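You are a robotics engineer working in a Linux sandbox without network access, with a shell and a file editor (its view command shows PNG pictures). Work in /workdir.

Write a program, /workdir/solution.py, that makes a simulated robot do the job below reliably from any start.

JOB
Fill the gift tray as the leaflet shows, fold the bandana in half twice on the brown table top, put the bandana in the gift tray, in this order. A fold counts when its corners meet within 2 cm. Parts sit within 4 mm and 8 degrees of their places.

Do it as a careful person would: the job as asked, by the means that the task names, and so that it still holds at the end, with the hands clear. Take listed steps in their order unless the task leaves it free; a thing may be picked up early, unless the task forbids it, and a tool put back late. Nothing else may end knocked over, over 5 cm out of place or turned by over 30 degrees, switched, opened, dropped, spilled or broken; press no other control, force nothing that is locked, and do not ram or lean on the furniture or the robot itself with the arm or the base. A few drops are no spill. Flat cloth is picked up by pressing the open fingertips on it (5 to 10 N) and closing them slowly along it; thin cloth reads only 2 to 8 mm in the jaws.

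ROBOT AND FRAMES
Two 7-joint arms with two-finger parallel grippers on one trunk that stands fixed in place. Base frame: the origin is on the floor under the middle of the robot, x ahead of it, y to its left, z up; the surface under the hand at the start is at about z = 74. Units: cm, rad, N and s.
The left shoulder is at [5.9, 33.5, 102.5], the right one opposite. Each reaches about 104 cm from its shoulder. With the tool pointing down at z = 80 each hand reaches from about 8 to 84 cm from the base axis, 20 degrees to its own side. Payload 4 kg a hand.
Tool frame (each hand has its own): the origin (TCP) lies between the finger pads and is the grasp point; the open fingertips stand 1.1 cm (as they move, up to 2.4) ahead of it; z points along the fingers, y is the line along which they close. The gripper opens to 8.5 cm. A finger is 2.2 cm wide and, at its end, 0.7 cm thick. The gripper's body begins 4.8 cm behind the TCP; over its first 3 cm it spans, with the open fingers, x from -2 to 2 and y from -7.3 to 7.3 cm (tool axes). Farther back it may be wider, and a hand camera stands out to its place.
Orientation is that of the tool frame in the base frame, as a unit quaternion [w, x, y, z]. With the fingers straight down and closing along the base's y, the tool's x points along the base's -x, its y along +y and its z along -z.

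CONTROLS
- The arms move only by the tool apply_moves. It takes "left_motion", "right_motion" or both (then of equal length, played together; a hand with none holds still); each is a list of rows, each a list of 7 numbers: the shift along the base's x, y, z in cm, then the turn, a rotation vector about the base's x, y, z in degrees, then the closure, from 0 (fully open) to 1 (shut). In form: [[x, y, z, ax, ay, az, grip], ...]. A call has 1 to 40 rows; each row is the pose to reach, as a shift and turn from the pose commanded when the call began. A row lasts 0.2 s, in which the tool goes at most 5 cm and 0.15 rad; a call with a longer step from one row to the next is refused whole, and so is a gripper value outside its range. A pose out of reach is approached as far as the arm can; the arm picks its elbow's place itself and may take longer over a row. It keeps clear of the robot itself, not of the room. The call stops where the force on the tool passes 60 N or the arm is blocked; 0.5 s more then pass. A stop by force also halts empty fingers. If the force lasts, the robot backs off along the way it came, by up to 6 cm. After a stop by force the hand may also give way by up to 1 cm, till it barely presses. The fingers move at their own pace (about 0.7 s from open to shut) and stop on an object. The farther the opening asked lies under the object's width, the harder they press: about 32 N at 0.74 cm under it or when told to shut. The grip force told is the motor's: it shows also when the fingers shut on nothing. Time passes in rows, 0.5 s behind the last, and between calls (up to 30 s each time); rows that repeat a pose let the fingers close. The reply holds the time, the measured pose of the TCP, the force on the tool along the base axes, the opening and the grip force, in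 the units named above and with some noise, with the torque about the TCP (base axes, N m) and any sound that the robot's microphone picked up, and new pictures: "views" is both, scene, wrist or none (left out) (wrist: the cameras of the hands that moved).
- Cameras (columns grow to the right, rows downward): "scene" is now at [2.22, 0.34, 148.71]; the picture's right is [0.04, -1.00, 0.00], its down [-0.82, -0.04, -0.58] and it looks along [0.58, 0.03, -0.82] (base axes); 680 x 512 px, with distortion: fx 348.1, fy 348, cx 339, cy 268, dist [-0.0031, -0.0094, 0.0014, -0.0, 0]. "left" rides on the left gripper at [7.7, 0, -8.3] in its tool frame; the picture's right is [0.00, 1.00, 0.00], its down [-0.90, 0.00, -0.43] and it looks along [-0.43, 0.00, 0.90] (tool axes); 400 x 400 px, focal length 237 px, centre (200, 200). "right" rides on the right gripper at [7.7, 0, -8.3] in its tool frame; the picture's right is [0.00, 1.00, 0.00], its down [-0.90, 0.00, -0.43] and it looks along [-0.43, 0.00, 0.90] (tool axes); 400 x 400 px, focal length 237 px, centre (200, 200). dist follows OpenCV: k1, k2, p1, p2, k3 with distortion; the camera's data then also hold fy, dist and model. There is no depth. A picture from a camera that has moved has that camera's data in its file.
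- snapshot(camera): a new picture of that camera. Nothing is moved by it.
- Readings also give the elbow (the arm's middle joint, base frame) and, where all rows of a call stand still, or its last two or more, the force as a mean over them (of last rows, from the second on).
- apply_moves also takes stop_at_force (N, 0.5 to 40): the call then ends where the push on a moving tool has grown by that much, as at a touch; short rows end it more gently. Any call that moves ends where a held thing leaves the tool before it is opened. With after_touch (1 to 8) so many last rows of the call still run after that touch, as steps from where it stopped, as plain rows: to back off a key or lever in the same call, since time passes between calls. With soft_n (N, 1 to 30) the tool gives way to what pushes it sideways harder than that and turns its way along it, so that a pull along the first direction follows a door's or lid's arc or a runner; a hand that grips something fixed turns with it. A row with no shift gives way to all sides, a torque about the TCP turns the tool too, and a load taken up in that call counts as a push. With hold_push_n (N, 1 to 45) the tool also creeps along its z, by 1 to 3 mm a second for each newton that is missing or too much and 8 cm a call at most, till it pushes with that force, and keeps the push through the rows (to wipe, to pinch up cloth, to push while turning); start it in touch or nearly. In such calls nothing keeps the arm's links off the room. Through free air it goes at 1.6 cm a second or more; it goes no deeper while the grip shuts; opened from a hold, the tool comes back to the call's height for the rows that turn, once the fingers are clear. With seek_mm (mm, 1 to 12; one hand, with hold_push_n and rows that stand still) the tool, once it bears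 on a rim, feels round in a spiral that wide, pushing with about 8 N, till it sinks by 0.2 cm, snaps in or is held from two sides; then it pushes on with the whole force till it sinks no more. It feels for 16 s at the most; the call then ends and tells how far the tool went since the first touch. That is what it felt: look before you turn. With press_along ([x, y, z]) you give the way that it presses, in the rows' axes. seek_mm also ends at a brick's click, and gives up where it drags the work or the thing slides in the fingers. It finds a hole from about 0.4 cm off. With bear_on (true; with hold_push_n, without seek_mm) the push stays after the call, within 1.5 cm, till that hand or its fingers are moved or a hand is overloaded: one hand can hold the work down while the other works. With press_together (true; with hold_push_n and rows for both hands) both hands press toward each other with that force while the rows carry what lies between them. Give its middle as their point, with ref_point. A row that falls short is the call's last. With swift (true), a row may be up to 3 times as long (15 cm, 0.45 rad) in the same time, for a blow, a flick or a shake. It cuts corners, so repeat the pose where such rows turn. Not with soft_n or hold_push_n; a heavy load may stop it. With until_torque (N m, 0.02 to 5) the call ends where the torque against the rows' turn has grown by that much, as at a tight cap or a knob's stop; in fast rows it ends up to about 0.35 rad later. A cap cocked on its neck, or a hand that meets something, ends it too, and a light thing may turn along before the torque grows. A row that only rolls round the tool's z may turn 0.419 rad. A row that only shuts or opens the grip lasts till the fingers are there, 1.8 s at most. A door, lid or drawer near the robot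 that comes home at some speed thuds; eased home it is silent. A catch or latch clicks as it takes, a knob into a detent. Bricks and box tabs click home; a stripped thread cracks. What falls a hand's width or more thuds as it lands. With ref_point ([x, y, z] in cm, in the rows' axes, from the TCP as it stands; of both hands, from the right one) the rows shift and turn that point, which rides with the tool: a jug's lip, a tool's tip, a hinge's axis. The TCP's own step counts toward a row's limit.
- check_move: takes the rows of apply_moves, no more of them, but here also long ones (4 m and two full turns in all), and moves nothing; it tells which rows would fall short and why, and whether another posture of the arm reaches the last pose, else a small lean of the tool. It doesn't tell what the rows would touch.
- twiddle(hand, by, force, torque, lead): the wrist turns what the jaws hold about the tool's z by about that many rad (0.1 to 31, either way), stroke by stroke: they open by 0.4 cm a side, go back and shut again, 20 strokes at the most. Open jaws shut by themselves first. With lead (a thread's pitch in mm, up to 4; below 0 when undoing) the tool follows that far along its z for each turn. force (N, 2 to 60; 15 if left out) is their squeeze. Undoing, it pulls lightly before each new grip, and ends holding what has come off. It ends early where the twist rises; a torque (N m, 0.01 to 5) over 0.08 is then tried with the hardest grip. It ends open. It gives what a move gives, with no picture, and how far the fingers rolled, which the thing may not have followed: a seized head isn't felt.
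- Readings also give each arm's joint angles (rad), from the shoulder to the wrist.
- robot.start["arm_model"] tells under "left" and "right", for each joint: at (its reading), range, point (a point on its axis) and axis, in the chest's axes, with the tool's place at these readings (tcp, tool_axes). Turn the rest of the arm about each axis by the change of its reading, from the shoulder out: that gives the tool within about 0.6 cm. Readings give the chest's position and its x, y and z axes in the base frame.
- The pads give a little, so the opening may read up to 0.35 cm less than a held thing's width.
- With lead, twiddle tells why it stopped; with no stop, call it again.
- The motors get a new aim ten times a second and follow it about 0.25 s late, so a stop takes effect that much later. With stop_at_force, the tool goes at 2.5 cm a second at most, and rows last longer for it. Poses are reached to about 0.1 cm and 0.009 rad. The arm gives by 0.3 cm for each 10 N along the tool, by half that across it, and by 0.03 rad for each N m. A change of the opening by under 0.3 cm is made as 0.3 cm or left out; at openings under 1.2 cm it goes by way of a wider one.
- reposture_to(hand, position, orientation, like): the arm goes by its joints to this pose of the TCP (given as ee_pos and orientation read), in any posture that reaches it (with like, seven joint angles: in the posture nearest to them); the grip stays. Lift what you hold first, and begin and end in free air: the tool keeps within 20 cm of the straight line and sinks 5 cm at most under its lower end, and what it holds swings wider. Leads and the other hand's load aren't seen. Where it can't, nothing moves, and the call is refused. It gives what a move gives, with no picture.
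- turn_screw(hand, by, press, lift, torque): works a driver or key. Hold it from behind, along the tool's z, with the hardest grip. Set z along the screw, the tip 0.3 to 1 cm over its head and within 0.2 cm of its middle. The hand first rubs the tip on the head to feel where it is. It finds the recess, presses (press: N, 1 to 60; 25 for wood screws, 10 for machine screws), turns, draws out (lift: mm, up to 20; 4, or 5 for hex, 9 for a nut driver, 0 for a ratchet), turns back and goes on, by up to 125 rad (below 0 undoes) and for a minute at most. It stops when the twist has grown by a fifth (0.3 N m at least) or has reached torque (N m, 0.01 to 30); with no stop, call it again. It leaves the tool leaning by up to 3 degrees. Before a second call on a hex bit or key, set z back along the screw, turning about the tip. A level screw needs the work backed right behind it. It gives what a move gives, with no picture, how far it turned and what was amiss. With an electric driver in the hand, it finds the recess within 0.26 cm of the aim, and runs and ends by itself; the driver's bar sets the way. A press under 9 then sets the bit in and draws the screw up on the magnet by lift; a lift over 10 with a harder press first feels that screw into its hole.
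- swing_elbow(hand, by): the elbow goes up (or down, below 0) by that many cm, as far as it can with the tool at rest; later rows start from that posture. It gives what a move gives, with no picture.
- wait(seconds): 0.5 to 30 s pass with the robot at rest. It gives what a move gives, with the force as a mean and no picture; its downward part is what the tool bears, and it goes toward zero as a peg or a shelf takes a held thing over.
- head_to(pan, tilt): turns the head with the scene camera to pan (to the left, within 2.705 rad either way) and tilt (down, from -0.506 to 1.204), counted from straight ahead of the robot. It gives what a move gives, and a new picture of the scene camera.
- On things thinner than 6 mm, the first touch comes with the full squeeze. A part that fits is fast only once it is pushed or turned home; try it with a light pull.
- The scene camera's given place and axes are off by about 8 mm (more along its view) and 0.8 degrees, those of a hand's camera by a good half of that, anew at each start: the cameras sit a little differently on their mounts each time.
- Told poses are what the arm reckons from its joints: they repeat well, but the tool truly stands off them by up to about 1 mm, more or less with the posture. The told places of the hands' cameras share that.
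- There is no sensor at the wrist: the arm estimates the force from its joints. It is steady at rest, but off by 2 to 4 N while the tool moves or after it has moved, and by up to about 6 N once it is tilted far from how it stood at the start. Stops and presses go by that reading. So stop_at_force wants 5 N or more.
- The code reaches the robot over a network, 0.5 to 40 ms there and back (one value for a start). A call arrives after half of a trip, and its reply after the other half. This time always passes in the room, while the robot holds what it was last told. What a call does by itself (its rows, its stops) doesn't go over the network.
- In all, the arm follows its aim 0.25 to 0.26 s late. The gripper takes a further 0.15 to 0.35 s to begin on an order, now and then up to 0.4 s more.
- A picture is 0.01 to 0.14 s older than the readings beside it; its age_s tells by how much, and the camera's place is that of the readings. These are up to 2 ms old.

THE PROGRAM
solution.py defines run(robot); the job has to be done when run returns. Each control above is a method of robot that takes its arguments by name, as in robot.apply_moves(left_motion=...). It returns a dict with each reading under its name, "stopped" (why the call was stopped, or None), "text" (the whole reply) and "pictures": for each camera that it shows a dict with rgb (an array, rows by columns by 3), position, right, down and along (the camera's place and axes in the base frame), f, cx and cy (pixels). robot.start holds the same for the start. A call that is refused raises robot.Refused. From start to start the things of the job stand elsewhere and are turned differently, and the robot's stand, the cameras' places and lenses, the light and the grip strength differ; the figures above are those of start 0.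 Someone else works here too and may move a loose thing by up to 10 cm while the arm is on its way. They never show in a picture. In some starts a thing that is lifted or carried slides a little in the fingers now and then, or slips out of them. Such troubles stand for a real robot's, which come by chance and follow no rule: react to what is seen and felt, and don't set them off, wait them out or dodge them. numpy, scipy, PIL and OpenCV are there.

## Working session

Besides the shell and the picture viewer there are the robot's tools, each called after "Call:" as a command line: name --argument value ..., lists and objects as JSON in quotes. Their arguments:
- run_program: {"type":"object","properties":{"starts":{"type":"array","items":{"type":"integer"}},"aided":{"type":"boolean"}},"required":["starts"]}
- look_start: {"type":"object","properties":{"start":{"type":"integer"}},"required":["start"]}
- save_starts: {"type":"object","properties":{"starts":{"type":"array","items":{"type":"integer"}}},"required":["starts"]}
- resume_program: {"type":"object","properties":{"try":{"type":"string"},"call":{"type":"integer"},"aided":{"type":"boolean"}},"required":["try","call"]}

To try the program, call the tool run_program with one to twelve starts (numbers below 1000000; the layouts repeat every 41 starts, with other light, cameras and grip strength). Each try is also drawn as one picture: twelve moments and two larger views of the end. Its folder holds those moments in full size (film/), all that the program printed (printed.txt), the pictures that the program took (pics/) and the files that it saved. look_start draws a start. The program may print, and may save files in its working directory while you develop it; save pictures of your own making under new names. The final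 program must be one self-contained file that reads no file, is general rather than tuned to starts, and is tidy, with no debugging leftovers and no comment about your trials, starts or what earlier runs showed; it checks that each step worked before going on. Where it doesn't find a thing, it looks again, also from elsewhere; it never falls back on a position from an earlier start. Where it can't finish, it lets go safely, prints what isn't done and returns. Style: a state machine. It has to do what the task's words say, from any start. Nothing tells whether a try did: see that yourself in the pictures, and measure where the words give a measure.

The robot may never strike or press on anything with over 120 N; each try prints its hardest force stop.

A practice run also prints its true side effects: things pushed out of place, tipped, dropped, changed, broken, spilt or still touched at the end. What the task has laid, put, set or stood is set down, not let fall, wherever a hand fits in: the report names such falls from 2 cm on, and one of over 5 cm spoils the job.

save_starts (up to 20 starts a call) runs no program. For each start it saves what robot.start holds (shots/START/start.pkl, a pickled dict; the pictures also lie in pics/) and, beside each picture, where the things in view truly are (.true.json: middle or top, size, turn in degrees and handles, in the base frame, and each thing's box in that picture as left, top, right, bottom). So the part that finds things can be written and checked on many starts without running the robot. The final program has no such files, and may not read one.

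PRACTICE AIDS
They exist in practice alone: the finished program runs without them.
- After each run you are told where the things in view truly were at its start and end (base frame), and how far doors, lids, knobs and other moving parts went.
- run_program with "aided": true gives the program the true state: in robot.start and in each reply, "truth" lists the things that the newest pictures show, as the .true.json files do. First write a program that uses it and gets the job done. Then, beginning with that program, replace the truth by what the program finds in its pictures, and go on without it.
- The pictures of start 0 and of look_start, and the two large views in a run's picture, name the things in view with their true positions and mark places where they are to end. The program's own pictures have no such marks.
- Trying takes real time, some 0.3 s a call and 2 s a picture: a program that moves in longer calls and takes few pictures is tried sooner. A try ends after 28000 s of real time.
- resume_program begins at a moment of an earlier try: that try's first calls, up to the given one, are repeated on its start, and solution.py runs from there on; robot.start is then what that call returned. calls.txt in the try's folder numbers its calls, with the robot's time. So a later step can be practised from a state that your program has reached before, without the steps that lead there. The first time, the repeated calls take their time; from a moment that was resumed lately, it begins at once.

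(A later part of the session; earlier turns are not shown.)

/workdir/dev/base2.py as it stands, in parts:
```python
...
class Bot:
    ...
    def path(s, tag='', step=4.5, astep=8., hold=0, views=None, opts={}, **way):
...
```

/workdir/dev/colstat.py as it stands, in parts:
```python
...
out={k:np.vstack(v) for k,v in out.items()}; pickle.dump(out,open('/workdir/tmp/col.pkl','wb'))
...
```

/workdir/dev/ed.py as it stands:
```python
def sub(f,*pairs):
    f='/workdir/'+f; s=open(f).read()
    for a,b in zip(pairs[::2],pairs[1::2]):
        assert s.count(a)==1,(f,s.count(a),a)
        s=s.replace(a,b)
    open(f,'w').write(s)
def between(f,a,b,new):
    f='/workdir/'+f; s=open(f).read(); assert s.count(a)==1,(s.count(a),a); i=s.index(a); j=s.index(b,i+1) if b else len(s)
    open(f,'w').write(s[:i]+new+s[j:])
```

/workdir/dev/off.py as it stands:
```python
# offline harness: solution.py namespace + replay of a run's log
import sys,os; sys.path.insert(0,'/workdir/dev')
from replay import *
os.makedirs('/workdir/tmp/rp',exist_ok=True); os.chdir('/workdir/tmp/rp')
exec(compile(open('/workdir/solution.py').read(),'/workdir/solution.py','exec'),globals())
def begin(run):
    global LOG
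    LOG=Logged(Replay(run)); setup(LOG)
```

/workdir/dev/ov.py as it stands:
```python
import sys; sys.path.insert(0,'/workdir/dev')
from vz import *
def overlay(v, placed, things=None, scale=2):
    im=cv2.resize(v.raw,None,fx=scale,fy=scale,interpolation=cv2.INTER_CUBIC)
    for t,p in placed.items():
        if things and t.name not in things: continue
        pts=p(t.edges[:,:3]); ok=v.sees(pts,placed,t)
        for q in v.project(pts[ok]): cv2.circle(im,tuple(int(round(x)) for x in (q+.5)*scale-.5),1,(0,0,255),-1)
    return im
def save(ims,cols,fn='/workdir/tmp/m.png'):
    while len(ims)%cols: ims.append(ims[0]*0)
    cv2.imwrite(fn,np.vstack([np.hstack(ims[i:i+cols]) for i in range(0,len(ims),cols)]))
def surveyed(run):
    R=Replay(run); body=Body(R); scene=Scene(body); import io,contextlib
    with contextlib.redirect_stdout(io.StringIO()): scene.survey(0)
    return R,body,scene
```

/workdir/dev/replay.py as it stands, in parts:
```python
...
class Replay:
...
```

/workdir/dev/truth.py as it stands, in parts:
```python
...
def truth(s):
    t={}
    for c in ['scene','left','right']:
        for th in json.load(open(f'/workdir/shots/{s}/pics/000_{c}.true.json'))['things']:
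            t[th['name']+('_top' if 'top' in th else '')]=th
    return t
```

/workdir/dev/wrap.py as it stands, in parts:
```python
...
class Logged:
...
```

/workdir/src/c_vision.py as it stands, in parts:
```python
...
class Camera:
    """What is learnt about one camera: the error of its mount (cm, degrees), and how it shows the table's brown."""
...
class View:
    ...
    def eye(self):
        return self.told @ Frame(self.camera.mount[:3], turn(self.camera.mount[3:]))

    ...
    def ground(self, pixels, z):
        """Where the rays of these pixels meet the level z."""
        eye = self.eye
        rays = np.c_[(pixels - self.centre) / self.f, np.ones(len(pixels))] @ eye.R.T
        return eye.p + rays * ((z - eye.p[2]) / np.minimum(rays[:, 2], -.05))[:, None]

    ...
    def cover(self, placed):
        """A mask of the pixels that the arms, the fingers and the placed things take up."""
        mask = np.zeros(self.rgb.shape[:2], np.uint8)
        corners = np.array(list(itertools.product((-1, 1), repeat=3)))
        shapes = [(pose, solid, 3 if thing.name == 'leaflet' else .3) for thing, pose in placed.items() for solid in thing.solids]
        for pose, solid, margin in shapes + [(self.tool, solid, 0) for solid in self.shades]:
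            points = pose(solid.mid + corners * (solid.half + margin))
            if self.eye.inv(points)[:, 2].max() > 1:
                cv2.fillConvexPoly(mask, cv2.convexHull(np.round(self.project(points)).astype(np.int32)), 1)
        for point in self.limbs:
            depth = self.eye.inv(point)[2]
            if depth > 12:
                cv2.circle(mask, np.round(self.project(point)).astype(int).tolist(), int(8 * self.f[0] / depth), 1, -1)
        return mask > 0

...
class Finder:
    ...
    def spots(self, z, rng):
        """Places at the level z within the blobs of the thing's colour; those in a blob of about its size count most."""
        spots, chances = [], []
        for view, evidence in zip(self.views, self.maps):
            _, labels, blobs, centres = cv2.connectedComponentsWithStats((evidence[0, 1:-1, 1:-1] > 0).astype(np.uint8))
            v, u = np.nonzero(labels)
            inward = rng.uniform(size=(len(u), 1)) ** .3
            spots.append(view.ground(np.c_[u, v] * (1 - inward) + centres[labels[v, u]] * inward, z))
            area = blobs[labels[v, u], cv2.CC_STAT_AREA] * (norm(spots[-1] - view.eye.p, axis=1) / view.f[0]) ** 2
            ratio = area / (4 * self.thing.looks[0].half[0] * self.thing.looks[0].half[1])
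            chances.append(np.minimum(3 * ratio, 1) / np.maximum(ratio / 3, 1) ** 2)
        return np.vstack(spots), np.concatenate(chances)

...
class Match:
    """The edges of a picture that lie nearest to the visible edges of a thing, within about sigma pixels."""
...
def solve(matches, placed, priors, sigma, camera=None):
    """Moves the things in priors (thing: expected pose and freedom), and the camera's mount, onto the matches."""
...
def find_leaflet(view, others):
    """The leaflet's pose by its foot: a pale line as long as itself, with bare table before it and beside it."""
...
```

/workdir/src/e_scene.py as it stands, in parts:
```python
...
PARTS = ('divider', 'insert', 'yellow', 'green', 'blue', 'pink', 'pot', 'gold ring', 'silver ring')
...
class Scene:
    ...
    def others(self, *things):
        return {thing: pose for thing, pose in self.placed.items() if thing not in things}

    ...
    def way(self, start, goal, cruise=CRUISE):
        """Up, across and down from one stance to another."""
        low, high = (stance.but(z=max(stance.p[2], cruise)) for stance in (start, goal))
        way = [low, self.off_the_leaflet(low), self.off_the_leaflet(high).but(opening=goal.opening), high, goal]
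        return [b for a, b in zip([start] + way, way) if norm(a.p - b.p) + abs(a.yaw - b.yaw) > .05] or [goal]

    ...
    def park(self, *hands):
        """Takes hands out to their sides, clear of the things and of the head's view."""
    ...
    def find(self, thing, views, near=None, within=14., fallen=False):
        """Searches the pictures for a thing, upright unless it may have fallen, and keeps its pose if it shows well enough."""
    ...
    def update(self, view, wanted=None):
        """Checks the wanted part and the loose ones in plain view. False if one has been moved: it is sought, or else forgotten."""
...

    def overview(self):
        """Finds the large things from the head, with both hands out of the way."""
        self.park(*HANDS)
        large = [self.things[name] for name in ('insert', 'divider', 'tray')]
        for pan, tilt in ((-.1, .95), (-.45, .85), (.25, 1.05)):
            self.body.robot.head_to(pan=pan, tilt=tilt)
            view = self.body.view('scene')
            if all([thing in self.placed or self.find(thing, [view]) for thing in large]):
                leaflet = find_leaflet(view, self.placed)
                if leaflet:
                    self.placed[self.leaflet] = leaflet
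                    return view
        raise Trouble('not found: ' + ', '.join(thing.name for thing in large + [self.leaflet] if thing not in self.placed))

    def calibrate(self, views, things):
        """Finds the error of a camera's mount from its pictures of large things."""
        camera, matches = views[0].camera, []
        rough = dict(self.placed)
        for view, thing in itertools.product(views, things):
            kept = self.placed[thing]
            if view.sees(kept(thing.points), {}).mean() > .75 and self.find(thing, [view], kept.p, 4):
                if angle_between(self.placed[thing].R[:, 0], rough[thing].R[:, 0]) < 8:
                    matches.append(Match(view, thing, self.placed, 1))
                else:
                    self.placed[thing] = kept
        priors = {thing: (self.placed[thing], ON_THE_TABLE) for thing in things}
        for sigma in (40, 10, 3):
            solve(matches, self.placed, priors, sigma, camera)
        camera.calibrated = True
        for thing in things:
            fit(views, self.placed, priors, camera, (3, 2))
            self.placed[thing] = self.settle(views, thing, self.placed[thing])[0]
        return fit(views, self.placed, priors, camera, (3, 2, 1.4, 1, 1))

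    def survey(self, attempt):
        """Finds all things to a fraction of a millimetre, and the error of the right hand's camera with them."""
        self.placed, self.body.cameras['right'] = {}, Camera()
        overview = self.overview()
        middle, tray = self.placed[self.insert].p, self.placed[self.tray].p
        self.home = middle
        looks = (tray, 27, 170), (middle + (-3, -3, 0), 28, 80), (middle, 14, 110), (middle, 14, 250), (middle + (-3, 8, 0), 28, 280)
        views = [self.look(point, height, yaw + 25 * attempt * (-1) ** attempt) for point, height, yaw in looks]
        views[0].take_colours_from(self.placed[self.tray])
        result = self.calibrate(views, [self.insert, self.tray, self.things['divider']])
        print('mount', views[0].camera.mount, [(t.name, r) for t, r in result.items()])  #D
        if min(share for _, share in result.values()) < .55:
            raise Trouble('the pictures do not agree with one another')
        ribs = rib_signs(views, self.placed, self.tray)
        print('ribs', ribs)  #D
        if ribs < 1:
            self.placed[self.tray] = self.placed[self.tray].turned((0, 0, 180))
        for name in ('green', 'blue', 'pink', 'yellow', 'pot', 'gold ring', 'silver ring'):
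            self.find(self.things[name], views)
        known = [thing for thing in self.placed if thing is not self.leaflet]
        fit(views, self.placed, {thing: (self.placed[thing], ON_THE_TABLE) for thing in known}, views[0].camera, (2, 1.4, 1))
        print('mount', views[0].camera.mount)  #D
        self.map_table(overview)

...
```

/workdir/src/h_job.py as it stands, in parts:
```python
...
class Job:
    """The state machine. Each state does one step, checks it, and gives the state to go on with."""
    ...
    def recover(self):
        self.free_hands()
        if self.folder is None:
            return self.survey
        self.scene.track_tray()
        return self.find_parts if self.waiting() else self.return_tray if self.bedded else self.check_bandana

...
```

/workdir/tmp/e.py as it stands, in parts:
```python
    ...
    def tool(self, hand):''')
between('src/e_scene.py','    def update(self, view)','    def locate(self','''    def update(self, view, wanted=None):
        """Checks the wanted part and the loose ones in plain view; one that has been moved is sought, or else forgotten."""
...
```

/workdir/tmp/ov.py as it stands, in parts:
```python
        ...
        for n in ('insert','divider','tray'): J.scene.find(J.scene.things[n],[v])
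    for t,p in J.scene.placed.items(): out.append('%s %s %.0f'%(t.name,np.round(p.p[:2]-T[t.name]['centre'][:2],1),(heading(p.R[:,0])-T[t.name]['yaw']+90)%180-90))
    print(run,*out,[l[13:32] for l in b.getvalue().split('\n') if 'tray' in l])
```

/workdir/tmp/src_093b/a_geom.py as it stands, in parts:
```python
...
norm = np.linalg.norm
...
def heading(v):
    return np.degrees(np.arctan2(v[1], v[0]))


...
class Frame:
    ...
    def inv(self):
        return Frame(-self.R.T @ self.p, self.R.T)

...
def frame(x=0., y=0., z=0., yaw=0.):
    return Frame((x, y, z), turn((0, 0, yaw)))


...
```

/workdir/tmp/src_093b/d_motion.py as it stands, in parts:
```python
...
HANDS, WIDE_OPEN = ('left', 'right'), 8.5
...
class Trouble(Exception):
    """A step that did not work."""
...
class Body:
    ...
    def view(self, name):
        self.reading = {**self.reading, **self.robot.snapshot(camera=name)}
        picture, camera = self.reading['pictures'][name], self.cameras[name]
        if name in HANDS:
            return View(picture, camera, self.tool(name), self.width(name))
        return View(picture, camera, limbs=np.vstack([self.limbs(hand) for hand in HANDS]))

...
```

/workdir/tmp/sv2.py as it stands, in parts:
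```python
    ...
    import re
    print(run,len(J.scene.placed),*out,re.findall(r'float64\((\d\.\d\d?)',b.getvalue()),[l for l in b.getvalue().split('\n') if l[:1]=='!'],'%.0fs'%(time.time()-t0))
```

```bash
cd /workdir; cat dev/ed.py; cat tmp/t6.py; cat dev/wrap.py; cat dev/replay.py; cat dev/build.sh; ls runs | tail -30; ls shots | tr '\n' ' '
```

```text
def sub(f,*pairs):
    f='/workdir/'+f; s=open(f).read()
    for a,b in zip(pairs[::2],pairs[1::2]):
        assert s.count(a)==1,(f,s.count(a),a)
        s=s.replace(a,b)
    open(f,'w').write(s)
def between(f,a,b,new):
    f='/workdir/'+f; s=open(f).read(); assert s.count(a)==1,(s.count(a),a); i=s.index(a); j=s.index(b,i+1) if b else len(s)
    open(f,'w').write(s[:i]+new+s[j:])
import sys; sys.path.insert(0,'/workdir/dev')
from off import *
def view(L,i,st):
    r=L[i][2]; h=L[i][1]['camera']; j=max(k for k in range(i+1) if h+'_ee_pos' in L[k][2]); q=L[j][2]; w,x,y,z=q[h+'_orientation']
    c=Camera(); c.mount,c.calibrated,c.brown=st['cams'][h]
    return View(r['pictures'][h],c,Frame(q[h+'_ee_pos'],Rotation.from_quat([x,y,z,w]).as_matrix()),q[h+'_gripper_width'])
def tru(L,i,n): return [t for t in L[i][2]['truth'] if NM.get(t['name'])==n and 'centre' in t][0]
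def overlay(v,placed,things,k=3):
    im=cv2.resize(np.clip(v.rgb,0,255).astype(np.uint8)[:,:,::-1],None,fx=k,fy=k,interpolation=cv2.INTER_CUBIC).copy()
    for t in things:
        m=Match(v,t,placed,1)
        if m.count:
            for p,q,w in zip(v.project(placed[t](m.points)),m.pixels,m.weights):
                cv2.circle(im,tuple(np.round((p+.5)*k-.5).astype(int).tolist()),2,(0,255,0) if w>.2 and norm(p-q)<1.3 else (0,0,255),-1)
    return im
if __name__=='__main__':
    run=sys.argv[1]; L=load(run); S=pickle.load(open(f'/workdir/runs/{run}/states.pkl','rb')); T=make_things(); ims=[]
    for i in map(int,sys.argv[2:]):
        st=S[max(k for k in S if k<=i)]; v=view(L,i,st); t,d=tru(L,i,'tray'),tru(L,i,'divider')
        placed={T['tray']:Frame(*st['placed']['tray']),T['divider']:frame(*d['centre'][:2],d['centre'][2]-1.8,d['yaw'])}
        placed[T['tray']].p[:2]=t['centre'][:2]
        r=fit([v],placed,{T['tray']:(placed[T['tray']],freedom((.3,.3,.05),(.1,.1,2))),T['divider']:(placed[T['divider']],freedom((.2,.2,.04),(.4,.4,1)))})
        print(i,st['cams']['right'][0],list(r.values()),'tray',placed[T['tray']].p,round(heading(placed[T['tray']].R[:,0]),2),t['centre'],t['yaw'],'div',placed[T['divider']].p,round(heading(placed[T['divider']].R[:,0]),2),d['centre'],d['yaw'],d['tilt'])
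        ims.append(overlay(v,placed,list(placed),2))
    cv2.imwrite('/workdir/tmp/m.png',np.hstack(ims[:2]))


# ---- development only
import pickle, time, traceback, sys
np.set_printoptions(precision=2, suppress=True, linewidth=200)
NM={'gift tray':'tray','divider bar':'divider','velvet insert':'insert','hand cream pot':'pot','gold scarf ring':'gold ring','silver scarf ring':'silver ring','leaflet':'leaflet','bandana':'bandana',**{c+' miniature':c for c in POCKET_X}}
class Logged:
    def __init__(s, robot):
        s.r=robot; s.log=[]; s.truth={}; s.start=robot.start; s.Refused=robot.Refused; s.n=0; s.f=open('calls.log','w'); s.keep('start',{},robot.start); s.t0=time.time()
    def keep(s,name,kw,rep):
        for t in rep.get('truth',[]):
            if 'top' not in t: s.truth[NM.get(t['name'],t['name'])]=t
        r=dict(rep); r['pictures']={k:{**p,'rgb':cv2.imencode('.png',np.asarray(p['rgb']))[1]} for k,p in rep.get('pictures',{}).items()}
        s.log.append((name,kw,r))
    def __getattr__(s,name):
        def call(**kw):
            rep=getattr(s.r,name)(**kw); s.keep(name,kw,rep); s.n+=1
            line=f"{s.n} {name[:5]} t{rep.get('time_s',0):.1f} r{time.time()-s.t0:.0f} "+' '.join(f'{k}={v}' for k,v in kw.items() if 'motion' not in k)
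            for h in HANDS:
                if h+'_motion' in kw and h+'_ee_pos' in rep: line+=f" {h[0]}[{len(kw[h+'_motion'])}] {np.array(rep[h+'_ee_pos'])} F{rep[h+'_force']} w{rep[h+'_gripper_width']} g{rep[h+'_grasp_force']} q{np.round(rep[h+'_joint angles'],1)[[2,5,6]]}"
            if name=='reposture_to': line=line[:30]+str(np.array(rep[kw['hand']+'_joint angles']))
            s.f.write(line+' '+str(rep.get('stopped') or '')[:90]+'\n'); s.f.flush()
            return rep
        return call
class Tee:
    def __init__(s,f): s.f=f; s.o=sys.stdout
    def write(s,t): s.f.write(t)
    def flush(s): s.f.flush()
def compare(scene,truth):
    for t,p in scene.placed.items():
        if t.name in truth and t.name!='leaflet':
            u=truth[t.name]; per=360/len(t.spins)
            print('  err',t.name,(p.p[:2]-u['centre'][:2]),round((heading(p.R[:,0])-u['yaw']+per/2)%per-per/2,1) if per>20 else '')
def audit():
    T=LOG.truth
    try:
        fr=lambda n: frame(*T[n]['centre'],T[n]['yaw']); out=[]
        for n in PARTS:
            s=SEATS[n]; H={'divider':1.8,'insert':3.3,'pot':1.6,'gold ring':.7,'silver ring':.7}.get(n,2.5)
            host=frame(*T[s.host]['centre'][:2],TABLE+(.4 if s.host=='insert' else 0),T[s.host]['yaw']); e=(host@s.pose).inv(T[n]['centre'])-H*UP
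            if norm(e)>.15 or n=='insert': out.append(n+' '+' '.join('%.2f'%x for x in e))
        c=np.array(T['bandana']['own_corners']); b=frame(*T['tray']['centre'][:2],TABLE,T['tray']['yaw']).inv(T['bandana']['centre'])
        print('! END',*out,'| cloth %.1f'%norm(c[:,None]-c[None],axis=2).max(),'at',fm(b[:2]-(0,BED_Y)),'top',T['bandana']['top_z'],'real %d'%(time.time()-LOG.t0))
    except KeyError: pass
_run=globals().get('run')
def run(robot):
    global LOG
    LOG=Logged(robot); out=sys.stdout; sys.stdout=Tee(LOG.f); end='ok'
    try: (globals().get('exp') or _run)(LOG)
    except Exception: end=traceback.format_exc().strip().split('\n')[-1][-200:]; traceback.print_exc(file=sys.stdout)
    finally:
        audit()
        sys.stdout=out; pickle.dump(LOG.log,open('log.pkl','wb')); LOG.f.close()
        print(end[:100]); print('\n'.join(l for l in open('calls.log').read().split('\n') if l.startswith('! END') or l.startswith('! GAVE'))[-400:])
P={}
STATES={}
def keep_state(job,name):
    sc,F=job.scene,job.folder
    if F is None: return
    STATES[LOG.n]=dict(name=name,placed={t.name:(p.p,p.R) for t,p in sc.placed.items()},hosts={t.name:h.name for t,h in sc.hosts.items()},cams={n:(c.mount,c.calibrated,c.brown) for n,c in job.body.cameras.items()},
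        scene={k:getattr(sc,k) for k in ('table','cloth_outline','cloth_middle','table_spots','home') if hasattr(sc,k)},folder=(F.place,F.leading,F.folds),job=(job.drawn,job.stowed),asked=dict(job.body.asked),truth=dict(LOG.truth)) if LOG.n not in STATES else STATES[LOG.n]
    pickle.dump(STATES,open('states.pkl','wb'))
def fm(v): return ' '.join('%.1f'%x for x in v)
def probe(tag,crease=0):
    """truth of the bandana's corners: along the heading from them to the cloth's middle"""
    if 'truth' not in LOG.start and 'bandana' not in LOG.truth: return
    LOG.snapshot(camera='scene' if tag=='hang' else 'right'); t=LOG.truth['bandana']; c=np.array(t['own_corners']); d=norm(c[:,None]-c[None],axis=2)
    order=np.argsort(c[:,2]); w=[[r for _,_,r in LOG.log if 'left_gripper_width' in r][-1][h+'_gripper_width'] for h in HANDS]
    if d.max()>20:
        pairs=sorted([(d[i,j],i,j) for i in range(4) for j in range(i)])[:2]
        print('!',tag,'pairs',*['%.1f(%s)'%(x,fm(c[i]-c[j])) for x,i,j in pairs],'top',t['top_z'],*[x for x in w if x<2])
    else: q=(c-c.mean(0))@frame(yaw=crease+180).R; print('!',tag,'%.1f'%d.max(),'al',fm(q[:,0]),'sd',fm(q[:,1]),*(['z',fm(q[:,2])] if np.ptp(q[:,2])>.6 else []),'top',t['top_z'],*[x for x in w if x<2])
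def moved(crease=None):
    global BEFORE
    if 'truth' not in LOG.start and 'bandana' not in LOG.truth: return
    LOG.snapshot(camera='right'); c=np.array(LOG.truth['bandana']['own_corners'])
    if crease is None: BEFORE=c; return
    r=[r for _,_,r in LOG.log if 'left_gripper_width' in r][-1]; w,x,y,z=r['right_orientation']; R=Rotation.from_quat([x,y,z,w]).as_matrix(); d=towards(crease.take[3])
    a,b=(BEFORE-crease.take[:3])@d,(c-crease.take[:3])@d
    print('! pinch at',fm(a),'in',fm(np.abs(a)-np.abs(b)),'tilt %.2f'%np.degrees(R[:,2]@d),'w',*[r[h+'_gripper_width'] for h in crease.hands])
import sys,os,pickle,cv2,numpy as np
class Done(Exception): pass
def load(run):
    L=pickle.load(open(f'/workdir/runs/{run}/log.pkl','rb'))
    for n,k,r in L:
        for p in r['pictures'].values(): p['rgb']=cv2.imdecode(p['rgb'],1)
    return L
class Replay:
    class Refused(Exception): pass
    def __init__(s,run): s.L=load(run); s.start=s.L[0][2]; s.i=0
    def __getattr__(s,name):
        def call(**kw):
            s.i+=1
            while s.i<len(s.L) and s.L[s.i][0]!=name and name=='snapshot': s.i+=1
            if s.i>=len(s.L): raise Done()
            if s.L[s.i][0]!=name: s.i-=1
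            return s.L[s.i][2]
        return call
if __name__=='__main__':
    os.makedirs('/workdir/tmp/rp',exist_ok=True); os.chdir('/workdir/tmp/rp')
    G={}; exec(compile(open('/workdir/solution.py').read(),'/workdir/solution.py','exec'),G)
    for r in sys.argv[1:]:
        G['run'](Replay(r)); print('==',r); print(''.join(l for l in open('calls.log') if not l[0].isdigit()))
cd /workdir; cat src/*.py dev/wrap.py "$@" > solution.py; python3 -m py_compile solution.py
108_start55
109_start55
110_start103
110_start47
111_start111
111_start41
111_start74
111_start99
112_start10
112_start11
112_start12
112_start13
112_start15
112_start16
113_start16
114_start13
115_start13
116_start13
117_start13
118_start13
119_start13
120_start13
121_start206
121_start207
121_start212
121_start213
121_start229
121_start230
121_start232
121_start237
0 1 10 11 12 13 14 15 16 17 18 19 2 20 21 22 23 24 25 26 27 28 29 3 30 31 32 33 34 35 36 37 38 39 4 5 6 7 8 9 
```

```bash
cd /workdir; cat > tmp/e1.py <<'EOF'
import sys; sys.path.insert(0,'/workdir/dev')
from ed import *
sub('src/c_vision.py',
'''        """Places at the level z within the blobs of the thing's colour; those in a blob of about its size count most."""''',
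'''        """Places at the level z within the blobs of the thing's colour; the middle of a blob of about its size counts most."""''',
'''            inward = rng.uniform(size=(len(u), 1)) ** .3
            spots.append(view.ground(np.c_[u, v] * (1 - inward) + centres[labels[v, u]] * inward, z))
            area = blobs[labels[v, u], cv2.CC_STAT_AREA] * (norm(spots[-1] - view.eye.p, axis=1) / view.f[0]) ** 2
            ratio = area / (4 * self.thing.looks[0].half[0] * self.thing.looks[0].half[1])
''',
'''            area = blobs[labels[v, u], cv2.CC_STAT_AREA] * (norm(view.ground(np.c_[u, v], z) - view.eye.p, axis=1) / view.f[0]) ** 2
            ratio = area / (4 * self.thing.looks[0].half[0] * self.thing.looks[0].half[1])
            inward = (rng.uniform(size=len(u)) ** .3 * (ratio < 3))[:, None]
            spots.append(view.ground(np.c_[u, v] * (1 - inward) + centres[labels[v, u]] * inward, z))
''')
EOF
python3 tmp/e1.py; sh dev/build.sh; sed -i "s/(heading(p.R\[:,0\])-T\[t.name\]\['yaw'\]+90)%180-90))/(heading(p.R[:,0])-T[t.name]['yaw']+90)%(360 if t.name=='insert' else 180)-90))/; s/if 'tray' in l\]/if 'tray' in l or 'insert' in l]/; s/l\[13:32\]/l[8:32]/" tmp/ov.py; time python3 tmp/ov.py 2>&1 | cut -c1-200
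```

```text
121_start237 insert [-1.4  0.1] -0 divider [-1.6  0.1] 1 tray [-1.4  0.5] 0 ['insert 0.98 271 0.7 [63.', 'insert 0.98 372 0.97 [63', 'tray 0.99 128 0.74 [ 63.']
121_start232 insert [ 0.4 -0.8] 0 divider [ 0.4 -0.7] 1 tray [ 1.  -1.3] 1 ['insert 0.95 264 0.69 [ 6', 'insert 0.95 369 0.95 [ 6', 'tray 1.0 146 0.84 [ 64.5']
121_start230 insert [ 1.8 -0.3] -0 divider [ 2.2 -0.4] 0 tray [ 2.1 -0.8] 0 ['insert 0.97 275 0.71 [ 7', 'insert 0.97 374 0.98 [ 7', 'tray 0.99 145 0.83 [ 73.']
121_start229 insert [1.8 0.8] -1 divider [2.2 1. ] -1 tray [1.5 0.5] 0 ['insert 0.97 284 0.73 [71', 'insert 0.97 373 0.97 [71', 'tray 1.0 151 0.86 [ 67.9']
121_start213 insert [2.2 0.2] -0 divider [ 2.4 -0.1] 0 tray [ 2.2 -0.5] 0 ['insert 0.98 234 0.63 [63', 'insert 0.98 350 0.95 [63', 'tray 1.0 142 0.82 [ 59.9']
121_start212 insert [-2.4  0.1] -0 divider [-2.5 -0.1] -0 tray [-2.6  0.4] -1 ['insert 0.96 311 0.8 [ 63', 'insert 0.96 385 1.0 [ 63', 'tray 0.96 130 0.75 [ 68.']
121_start207 insert [0.9 0.5] -1 divider [1.1 0.5] -0 tray [0.5 0.6] -0 ['insert 0.94 262 0.68 [61', 'insert 0.94 371 0.96 [61', 'tray 0.99 159 0.9 [ 58.4']
121_start206 insert [-0.7 -0.5] -0 divider [-1.1 -0.8] -1 tray [-1.  -0.4] 1 ['insert 0.96 278 0.72 [ 5', 'insert 0.96 366 0.96 [ 5', 'tray 0.97 105 0.61 [ 56.']
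112_start16 insert [ 1.8 -0.3] 1 divider [ 1.8 -0.2] 1 tray [ 2.6 -1.1] 1 ['insert 0.96 383 0.99 [ 6', 'insert 0.96 297 0.76 [ 6', 'tray 1.0 128 0.73 [ 71.1']
112_start15 insert [ 0.6 -0.9] 0 divider [ 0.8 -0.9] -1 tray [ 0.5 -0.8] 0 ['insert 0.97 367 0.95 [63', 'insert 0.97 262 0.68 [63', 'tray 1.0 163 0.93 [ 62.4']
112_start13 insert [-1.4  0.3] -0 divider [-1.4  0.3] -0 tray [-1.6  0.3] -0 ['insert 0.97 262 0.71 [54', 'insert 0.97 359 0.97 [54', 'tray 1.0 127 0.73 [ 51.2']
112_start12 insert [ 0.1 -1.4] -0 divider [ 0.1 -1.6] 0 tray [-0.2 -1.2] -1 ['insert 0.94 357 0.98 [63', 'insert 0.94 254 0.7 [63.', 'tray 0.99 144 0.82 [ 58.']
112_start11 insert [ 0.4 -0.1] 0 divider [ 0.7 -0.1] -0 tray [ 0.9 -1.1] 1 ['insert 0.92 372 0.95 [55', 'insert 0.92 259 0.66 [55', 'tray 0.99 128 0.74 [ 59.']
112_start10 insert [-1. -0.] -2 divider [-1.1 -0.2] -1 tray [-1.7  0.1] -0 ['insert 0.96 382 0.99 [ 6', 'insert 0.96 283 0.73 [ 6', 'tray 0.99 134 0.77 [ 58.']
111_start99 insert [ 0.6 -0.5] 0 divider [ 0.6 -0.7] 1 tray [ 1.3 -0.6] -1 ['insert 0.96 290 0.75 [ 7', 'insert 0.96 376 0.98 [ 7', 'tray 0.99 147 0.84 [ 72.']
111_start74 insert [ 3.  -0.6] -0 divider [ 3.4 -0.5] 1 tray [ 3.3 -1.9] -1 ['insert 0.98 271 0.7 [ 63', 'insert 0.98 367 0.96 [ 6', 'tray 1.0 87 0.6 [ 68.79 ']
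111_start41 insert [0.6 0.5] 0 divider [0.6 0.5] 1 tray [1.  0.4] 0 ['insert 0.94 252 0.65 [53', 'insert 0.94 342 0.89 [53', 'tray 1.0 148 0.84 [ 56.1']
111_start111 insert [ 2.  -0.3] 0 divider [2.3 0.1] 1 tray [ 2.9 -0.9] 1 ['insert 0.97 373 0.98 [ 7', 'insert 0.97 279 0.72 [ 7', 'tray 1.0 131 0.75 [ 72.8']
110_start47 insert [ 0.7 -0.8] 0 divider [ 0.5 -0.6] 1 tray [ 0.2 -1.8] 0 ['insert 0.93 252 0.65 [ 7', 'insert 0.93 364 0.94 [ 7', 'tray 1.0 122 0.7 [ 46.78']
110_start103 insert [-0.8 -0.7] -0 divider [-0.7 -0.7] -0 tray [-1.1 -0.4] -0 ['insert 0.96 359 0.97 [ 6', 'insert 0.96 242 0.65 [ 6', 'tray 0.99 123 0.71 [ 60.']
093_start66 insert [-0.9 -0.4] -0 divider [-1.  -0.5] 0 tray [-1.  -0.5] 1 ['insert 0.95 372 0.97 [ 7', 'insert 0.95 272 0.7 [ 70', 'tray 0.99 161 0.93 [ 70.']
093_start62 insert [-1.   1.2] -1 divider [-0.5  1. ] -0 tray [-1.7  1.7] -1 ['insert 0.95 355 0.97 [ 6', 'insert 0.95 241 0.66 [ 6', 'tray 0.96 105 0.6 [ 59.5']
093_start57 insert [2.2 0.1] -0 divider [2.6 0.4] -1 tray [ 2.2 -0.6] -0 ['insert 0.97 299 0.77 [ 6', 'insert 0.97 380 0.99 [ 6', 'tray 1.0 127 0.73 [ 70.7']
093_start55 insert [1.4 0.6] 0 divider [1.8 0.8] 1 tray [1.9 0.3] -0 ['insert 0.96 377 0.97 [ 7', 'insert 0.96 283 0.73 [ 7', 'tray 1.0 142 0.82 [ 71.9']
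093_start50 insert [1.7 0.8] 1 divider [1.7 0.9] 1 tray [2.1 0.3] 0 ['insert 0.95 267 0.71 [ 5', 'insert 0.95 370 0.99 [ 5', 'tray 1.0 136 0.78 [ 53.6']
093_start48 insert [0.2 0.8] 1 divider [0.2 0.8] 1 tray [0.5 0.6] 0 ['insert 0.97 275 0.71 [ 6', 'insert 0.97 373 0.97 [ 6', 'tray 0.99 139 0.8 [ 72.0']
092_start4 insert [ 1.2 -0. ] 0 divider [ 1.3 -0. ] -0 tray [ 1.6 -0.5] 0 ['insert 0.96 357 0.98 [56', 'insert 0.96 264 0.72 [56', 'tray 1.0 136 0.78 [ 55.7']
092_start21 insert [1.7 0.7] 1 divider [1.1 1.1] 1 tray [ 2.2 -0.5] 0 ['insert 0.95 368 1.0 [ 66', 'insert 0.95 268 0.73 [ 6', 'tray 1.0 109 0.63 [ 63.5']
092_start2 insert [-0.6 -0.1] -1 divider [-0.7 -0.4] -0 tray [-0.9  0.4] -0 ['insert 0.94 253 0.66 [60', 'insert 0.94 373 0.96 [60', 'tray 0.99 122 0.69 [ 57.']
092_start14 insert [ 2.3 -0.3] -0 divider [ 2.7 -0.3] 0 tray [ 2.6 -0.5] -1 ['insert 0.96 281 0.72 [ 7', 'insert 0.96 376 0.97 [ 7', 'tray 1.0 141 0.81 [ 72.7']
085_start6 insert [-0.1 -2.2] 0 divider [-0.1 -2. ] 0 tray [-0.3 -2.1] -1 ['insert 0.96 380 0.98 [ 7', 'insert 0.96 292 0.75 [ 7', 'tray 1.0 146 0.84 [ 46.2']
017_start3 insert [-1.3  1.9] 0 divider [-1.   1.8] -0 tray [-0.2  3. ] 0 ['insert 0.89 357 0.95 [ 7', 'insert 0.89 254 0.68 [ 7', 'tray 0.94 85 0.49 [ 53.5']
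017_start25 insert [ 1.2 -1.9] -0 divider [ 1.7 -2.2] 0 tray [ 1.4 -2.9] 1 ['insert 0.96 263 0.68 [ 7', 'insert 0.96 373 0.98 [ 7', 'tray 1.0 116 0.67 [ 73.1']
017_start17 insert [-0.8 -0.3] 0 divider [-0.9 -0.3] 1 tray [-0.5 -0.6] 0 ['insert 0.96 274 0.71 [ 6', 'insert 0.96 374 0.98 [ 6', 'tray 0.99 135 0.78 [ 70.']
016_start8 insert [ 0.6 -0.5] -0 divider [ 0.6 -0.5] 0 tray [ 0.7 -0.8] 0 ['insert 0.97 275 0.74 [61', 'insert 0.97 367 0.99 [62', 'tray 1.0 160 0.92 [ 58.4']
real	1m21.437s
user	1m22.073s
sys	0m3.464s
```

```bash
cd /workdir; cat > tmp/e1.py <<'EOF'
import sys; sys.path.insert(0,'/workdir/dev')
from ed import *
between('src/e_scene.py','    def overview(self):','    def calibrate(self, views, things):','''    def overview(self, large, attempt):
        """Finds the large things and the leaflet from the head, with both hands out of the way."""
        self.park(*HANDS)
        for pan, tilt in np.roll([(-.1, .95), (-.45, .85), (.25, 1.05)], -attempt, 0).tolist():
            self.body.robot.head_to(pan=pan, tilt=tilt)
            view, self.placed = self.body.view('scene'), {}
            if all(self.find(thing, [view]) for thing in large):
                leaflet = find_leaflet(view, self.placed)
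                if leaflet:
                    self.placed[self.leaflet] = leaflet
                    return view
        raise Trouble('the tray, its divider and insert, and the leaflet are not all to be seen')

''')
sub('src/e_scene.py',
'''        """Finds all things to a fraction of a millimetre, and the error of the right hand's camera with them."""
        self.placed, self.body.cameras['right'] = {}, Camera()
        overview = self.overview()
''','''        """Finds all things to a fraction of a millimetre, and the errors of the right hand's and the head's cameras with them."""
        self.body.cameras.update(right=Camera(), scene=Camera())
        large = [self.insert, self.things['divider'], self.tray]
        overview = self.overview(large, attempt)
        from_afar = [Match(overview, thing, self.placed, 1) for thing in large]
''',
'''        result = self.calibrate(views, [self.insert, self.tray, self.things['divider']])
''','''        result = self.calibrate(views, large)
''',
'''        if min(share for _, share in result.values()) < .55:
            raise Trouble('the pictures do not agree with one another')
''','''        if min(share for _, share in result.values()) < .62:
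            raise Trouble('the pictures do not agree with one another')
        for sigma in (30, 8, 2):
            solve(from_afar, self.placed, {thing: (self.placed[thing], np.eye(6) * 1e9) for thing in large}, sigma, overview.camera)
        self.placed[self.leaflet] = find_leaflet(overview, self.others(self.leaflet)) or self.placed[self.leaflet]
''')
sub('src/h_job.py','''        if self.folder is None:
            return self.survey
''','''        if self.part is None and not self.scene.hosts:
            return self.survey
''')
sub('src/c_vision.py',"3 if thing.name == 'leaflet' else .3","1.5 if thing.name == 'leaflet' else .3")
EOF
python3 tmp/e1.py; sh dev/build.sh; cat > tmp/sv.py <<'EOF'
import sys,glob; sys.path.insert(0,'/workdir/dev')
from off import *
import off,io,contextlib,re
for run in sys.argv[1:]:
    off.LOG=Logged(Replay(run)); J=Job(off.LOG); b=io.StringIO(); t0=time.time()
    with contextlib.redirect_stdout(b):
        try: J.scene.survey(0)
        except Exception as e: print('!',repr(e))
    T=off.LOG.truth; out=[]
    for t,p in J.scene.placed.items():
        if t.name not in T: continue
        e=p.p[:2]-T[t.name]['centre'][:2]
        if t.name=='leaflet': out.append('leaflet %s %.0f'%(frame(yaw=heading(p.R[:,0])).inv(np.r_[e,0])[:2],(heading(p.R[:,0])-T[t.name]['yaw']+45)%90-45))
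        elif norm(e)>.15: out.append('%s %s'%(t.name,e))
    print(run,len(J.scene.placed),*out,re.findall(r'float64\((\d\.\d\d?)',b.getvalue()),[l[10:14] for l in b.getvalue().split('\n') if l[:9]=='  leaflet'],[l for l in b.getvalue().split('\n') if l[:1]=='!'],J.body.cameras['scene'].mount,'%.0fs'%(time.time()-t0))
EOF
(python3 tmp/sv.py $(cd runs; ls -d 121_* 110_*) > tmp/sv1.txt 2>&1 &  python3 tmp/sv.py $(cd runs; ls -d 111_* 112_*) > tmp/sv2.txt 2>&1; wait); cat tmp/sv1.txt tmp/sv2.txt
```

```text
110_start103 11 tray [-0.18  0.04] leaflet [ 0.26 -9.86] 0 green [-0.16  0.05] pot [-0.19  0.05] silver ring [-0.13  0.08] ['0.95', '0.90', '0.86'] ['0.94', '0.95'] [] [-0.51 -0.34 -0.48  0.04 -0.24 -0.15] 14s
110_start47 10 leaflet [ 0.19 -9.43] -0 blue [0.15 0.04] ['0.95', '0.89', '0.90'] ['0.88', '0.87'] [] [-0.47 -0.26  1.65 -0.26 -0.15  0.23] 14s
121_start206 10 insert [ 0.19 -0.07] divider [ 0.16 -0.08] tray [ 0.13 -0.22] leaflet [-0.46 -9.62] -1 green [ 0.15 -0.18] blue [ 0.13 -0.12] pink [ 0.18 -0.06] pot [ 0.14 -0.17] gold ring [ 0.18 -0.13] silver ring [ 0.14 -0.1 ] ['0.97', '0.88', '0.91'] ['0.91', '0.89'] [] [-0.51  0.03 -1.49  0.38 -0.14 -0.2 ] 18s
121_start207 11 leaflet [ 0.86 -9.71] 0 ['0.98', '0.95', '0.91'] ['0.92', '0.95'] [] [-0.31 -0.34 -0.37 -0.64  0.56 -0.45] 14s
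121_start212 4 insert [-2.35  0.07] divider [-2.46 -0.06] tray [-2.65  0.37] [] ['0.73'] ["! KeyError('right_orientation')"] [0. 0. 0. 0. 0. 0.] 1s
121_start213 11 divider [ 0.06 -0.17] tray [ 0.05 -0.16] leaflet [ 0.22 -9.55] -1 green [ 0.08 -0.21] blue [-0.   -0.23] pink [-0.02 -0.17] yellow [ 0.05 -0.17] pot [ 0.06 -0.17] gold ring [ 0.03 -0.18] silver ring [ 0.05 -0.16] ['0.98', '0.95', '0.80'] ['0.91', '0.94'] [] [ 0.31  0.14  0.21 -0.87  0.1   0.04] 12s
121_start229 11 tray [-0.15 -0.01] leaflet [-0.05 -9.9 ] -1 ['0.96', '1.0', '0.87'] ['0.88', '0.86'] [] [ 0.18  0.3   0.4  -0.52  0.43 -0.27] 14s
121_start230 11 leaflet [ 0.2  -9.78] 0 ['0.98', '0.99', '0.89'] ['0.90', '0.89'] [] [ 0.09  0.22 -1.16 -0.69 -0.22  0.16] 12s
121_start232 11 insert [0.07 0.13] divider [0.11 0.15] leaflet [ 0.57 -9.44] -1 blue [0.08 0.16] pink [-0.03  0.16] yellow [-0.06  0.15] ['0.94', '0.94', '0.84'] ['0.93', '0.92'] [] [-0.36 -0.33 -0.3  -0.24 -0.34  0.66] 13s
121_start237 11 leaflet [-0.14 -9.53] -1 green [-0.15 -0.02] blue [-0.2   0.08] yellow [-0.19 -0.01] pot [-0.16  0.  ] ['0.97', '0.97', '0.84'] ['0.89', '0.89'] [] [ 0.41 -0.37 -0.33  0.39 -0.31  0.28] 13s
111_start111 11 insert [ 0.22 -0.09] divider [0.19 0.02] tray [ 0.24 -0.12] leaflet [ 0.47 -9.3 ] -1 green [ 0.2  -0.06] pink [ 0.2  -0.07] yellow [0.22 0.01] pot [0.21 0.03] silver ring [ 0.19 -0.11] ['0.98', '0.96', '0.92'] ['0.89', '0.88'] [] [-0.48 -0.25 -0.13 -0.82  0.27  0.56] 14s
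111_start41 11 leaflet [-0.42 -9.72] 1 pot [-0.12  0.13] ['0.99', '0.93', '0.95'] ['0.94', '0.92'] [] [ 0.76 -0.42 -0.71 -0.58 -0.16  0.45] 14s
111_start74 11 leaflet [ 0.55 -9.36] 0 ['0.97', '0.95', '0.93'] ['0.87', '0.88'] [] [ 0.32  0.38 -0.4  -1.16 -0.29  0.21] 13s
111_start99 4 divider [0.01 0.2 ] tray [-0.88 22.96] leaflet [ 0.77 -8.93] 1 ['0.94', '0.85', '0.14'] ['0.92'] ["! Trouble('the pictures do not agree with one another')"] [0. 0. 0. 0. 0. 0.] 7s
112_start10 11 insert [0.21 0.17] divider [0.27 0.23] tray [0.19 0.05] leaflet [-0.57 -9.58] 0 green [0.02 0.15] blue [0.1  0.15] pink [0.12 0.19] yellow [0.16 0.12] gold ring [0.07 0.16] silver ring [0.11 0.12] ['0.96', '0.98', '0.89'] ['0.84', '0.81'] [] [ 0.53 -0.05  0.68  0.42 -0.37 -0.95] 12s
112_start11 11 leaflet [ 0.5 -9.6] -1 yellow [-0.08  0.13] ['0.96', '0.94', '0.86'] ['0.92', '0.91'] [] [ 0.29  0.14  1.23 -0.17 -0.34  0.23] 13s
112_start12 11 leaflet [ 0.36 -9.64] 0 ['0.97', '0.90', '0.93'] ['0.92', '0.94'] [] [-0.76  0.03 -0.96 -0.08 -0.34 -0.2 ] 12s
112_start13 11 leaflet [-0.2  -9.65] -1 blue [-0.12  0.15] ['0.96', '0.98', '0.82'] ['0.92', '0.91'] [] [ 0.05 -0.81  0.96  0.2   0.06 -0.1 ] 10s
112_start15 11 leaflet [-0.08 -9.21] 0 blue [-0.16  0.02] ['0.95', '0.93', '0.92'] ['0.82', '0.80'] [] [-0.89  0.38 -0.49 -0.15  0.07  0.01] 12s
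112_start16 4 tray [20.28 -6.74] leaflet [ 0.91 -7.2 ] 2 ['0.97', '0.97', '0.41'] ['0.90'] ["! Trouble('the pictures do not agree with one another')"] [0. 0. 0. 0. 0. 0.] 8s
```

```bash
cd /workdir; cat > tmp/sv2.py <<'EOF'
import sys,glob; sys.path.insert(0,'/workdir/dev')
from off import *
import off
for run in sys.argv[1:]:
    off.LOG=Logged(Replay(run)); J=Job(off.LOG); V=[]; vw=J.body.view
    J.body.view=lambda n:(V.append(vw(n)),V[-1])[1]
    try: J.scene.survey(0)
    except Exception as e: print('!',repr(e))
    print([n for n in PARTS if J.scene.things[n] not in J.scene.placed], {n:off.LOG.truth[n]['centre'] for n in PARTS+('tray',) if n in off.LOG.truth})
    ims=[]
    for v in V[1:6]:
        im=np.clip(v.rgb,0,255).astype(np.uint8)[:,:,::-1].copy(); m=v.cover({J.scene.leaflet:J.scene.placed[J.scene.leaflet]}); im[m]=im[m]//2+(0,0,60); ims.append(im)
    cv2.imwrite('/workdir/tmp/m_%s.png'%run[9:],np.hstack(ims))
EOF
python3 tmp/sv2.py 111_start99 2>&1 | cut -c1-150;  python3 tmp/sv2.py 121_start206 110_start47 2>&1 | grep -E "yellow|^\[|ring|pot"| cut -c1-450; python3 -c "
import cv2,numpy as np
cv2.imwrite('/workdir/tmp/m.png',np.vstack([cv2.imread('/workdir/tmp/m_%s.png'%s) for s in (99,206,47)]))"
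```

```text
  found insert 0.96 288 0.75 [ 70.37 -25.11  74.  ] 96.4 [ 0. -0.  1.]
  found insert 0.96 376 0.98 [ 70.33 -25.1   74.  ] -83.9 [-0.  0.  1.]
  found divider 0.95 99 0.9 [ 76.6  -25.35  74.  ] 90.7 [ 0. -0.  1.]
  found tray 0.99 148 0.85 [ 72.69 -58.02  74.  ] 90.1 [0. 0. 1.]
  leaflet 0.9253189 (array([ 92. , -34.5,  74. ]), np.float64(-84.0))
  found tray 0.99 42 0.43 [ 71.1  -34.49  74.  ] 90.2 [-0. -0.  1.]
  found insert 0.95 264 0.8 [ 69.99 -24.55  74.4 ] -85.1 [0. 0. 1.]
  found insert 0.95 157 0.48 [ 70.   -24.76  74.4 ] 94.8 [-0. -0.  1.]
  found divider 0.95 72 0.77 [ 76.08 -24.38  74.4 ] 89.6 [-0. -0.  1.]
  found insert 0.94 146 0.44 [ 70.22 -24.93  74.4 ] -85.0 [-0. -0.  1.]
  found insert 0.94 106 0.32 [ 70.24 -24.92  74.4 ] 96.3 [-0.  0.  1.]
  found divider 0.99 39 0.72 [ 76.22 -20.87  74.  ] 89.7 [ 0. -0.  1.]
  found insert 0.88 167 0.5 [ 69.34 -24.28  74.39] -84.8 [-0. -0.  1.]
  found insert 0.88 118 0.35 [ 69.3  -23.97  74.4 ] 94.9 [0. 0. 1.]
  found divider 0.86 45 0.67 [ 75.44 -17.14  74.  ] 89.6 [ 0. -0.  1.]
  found insert 0.93 286 0.83 [ 69.34 -24.75  74.39] -84.7 [0. 0. 1.]
  found insert 0.93 180 0.51 [ 69.36 -24.84  74.4 ] 96.0 [-0. -0.  1.]
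  found divider 0.64 74 0.61 [ 75.59 -21.32  74.  ] 89.5 [ 0. -0.  1.]
mount [ 0.55  0.24 -1.09  0.28 -0.2  -0.62] [('insert', (np.int64(1334), np.float64(0.9562724014336917))), ('divider', (np.int64(271), np.float64(0.69
! Trouble('the pictures do not agree with one another')
['yellow', 'green', 'blue', 'pink', 'pot', 'gold ring', 'silver ring'] {'divider': [76.0, -24.7, 75.8], 'insert': [69.7, -24.6, 77.3], 'yellow': [85.3
  found yellow 0.96 286 0.93 [ 73.16 -24.08  74.01] 58.9 [0. 0. 1.]
  found pot 0.97 153 0.9 [ 38.83 -20.67  74.  ] 13.2 [ 0. -0.  1.]
  found gold ring 0.88 153 1.0 [37.38 -8.23 74.  ] -2.5 [-0.  0.  1.]
  found silver ring 0.95 204 1.0 [ 46.03 -23.5   74.  ] -5.1 [-0. -0.  1.]
[] {'divider': [75.4, -11.4, 75.8], 'insert': [58.5, -18.8, 77.3], 'yellow': [72.9, -23.9, 76.5], 'green': [47.9, -17.9, 76.5], 'blue': [48.7, -13.5, 76.5], 'pink': [44.1, 0.3, 76.5], 'pot': [38.7, -20.5, 75.6], 'gold ring': [37.2, -8.1, 74.7], 'silver ring': [45.9, -23.4, 74.7], 'tray': [57.3, -46.0, 75.5]}
  found yellow 0.93 167 0.96 [48.29 -6.24 74.  ] -13.4 [-0. -0.  1.]
  found pot 0.99 108 0.96 [58.09  2.37 74.  ] -50.0 [0. 0. 1.]
  found gold ring 0.85 229 1.0 [ 66.72 -24.85  74.01] 82.1 [-0. -0.  1.]
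  found silver ring 0.94 145 1.0 [ 49.01 -13.62  74.  ] -24.6 [-0.  0.  1.]
['green'] {'divider': [63.5, -8.4, 75.8], 'insert': [74.1, -13.0, 77.3], 'yellow': [48.3, -6.3, 76.5], 'green': [37.8, 6.6, 76.5], 'blue': [56.2, -19.3, 76.5], 'pink': [56.2, -8.5, 76.5], 'pot': [58.0, 2.3, 75.6], 'gold ring': [66.6, -24.9, 74.7], 'silver ring': [48.9, -13.6, 74.7], 'tray': [46.6, -37.0, 75.5]}
```

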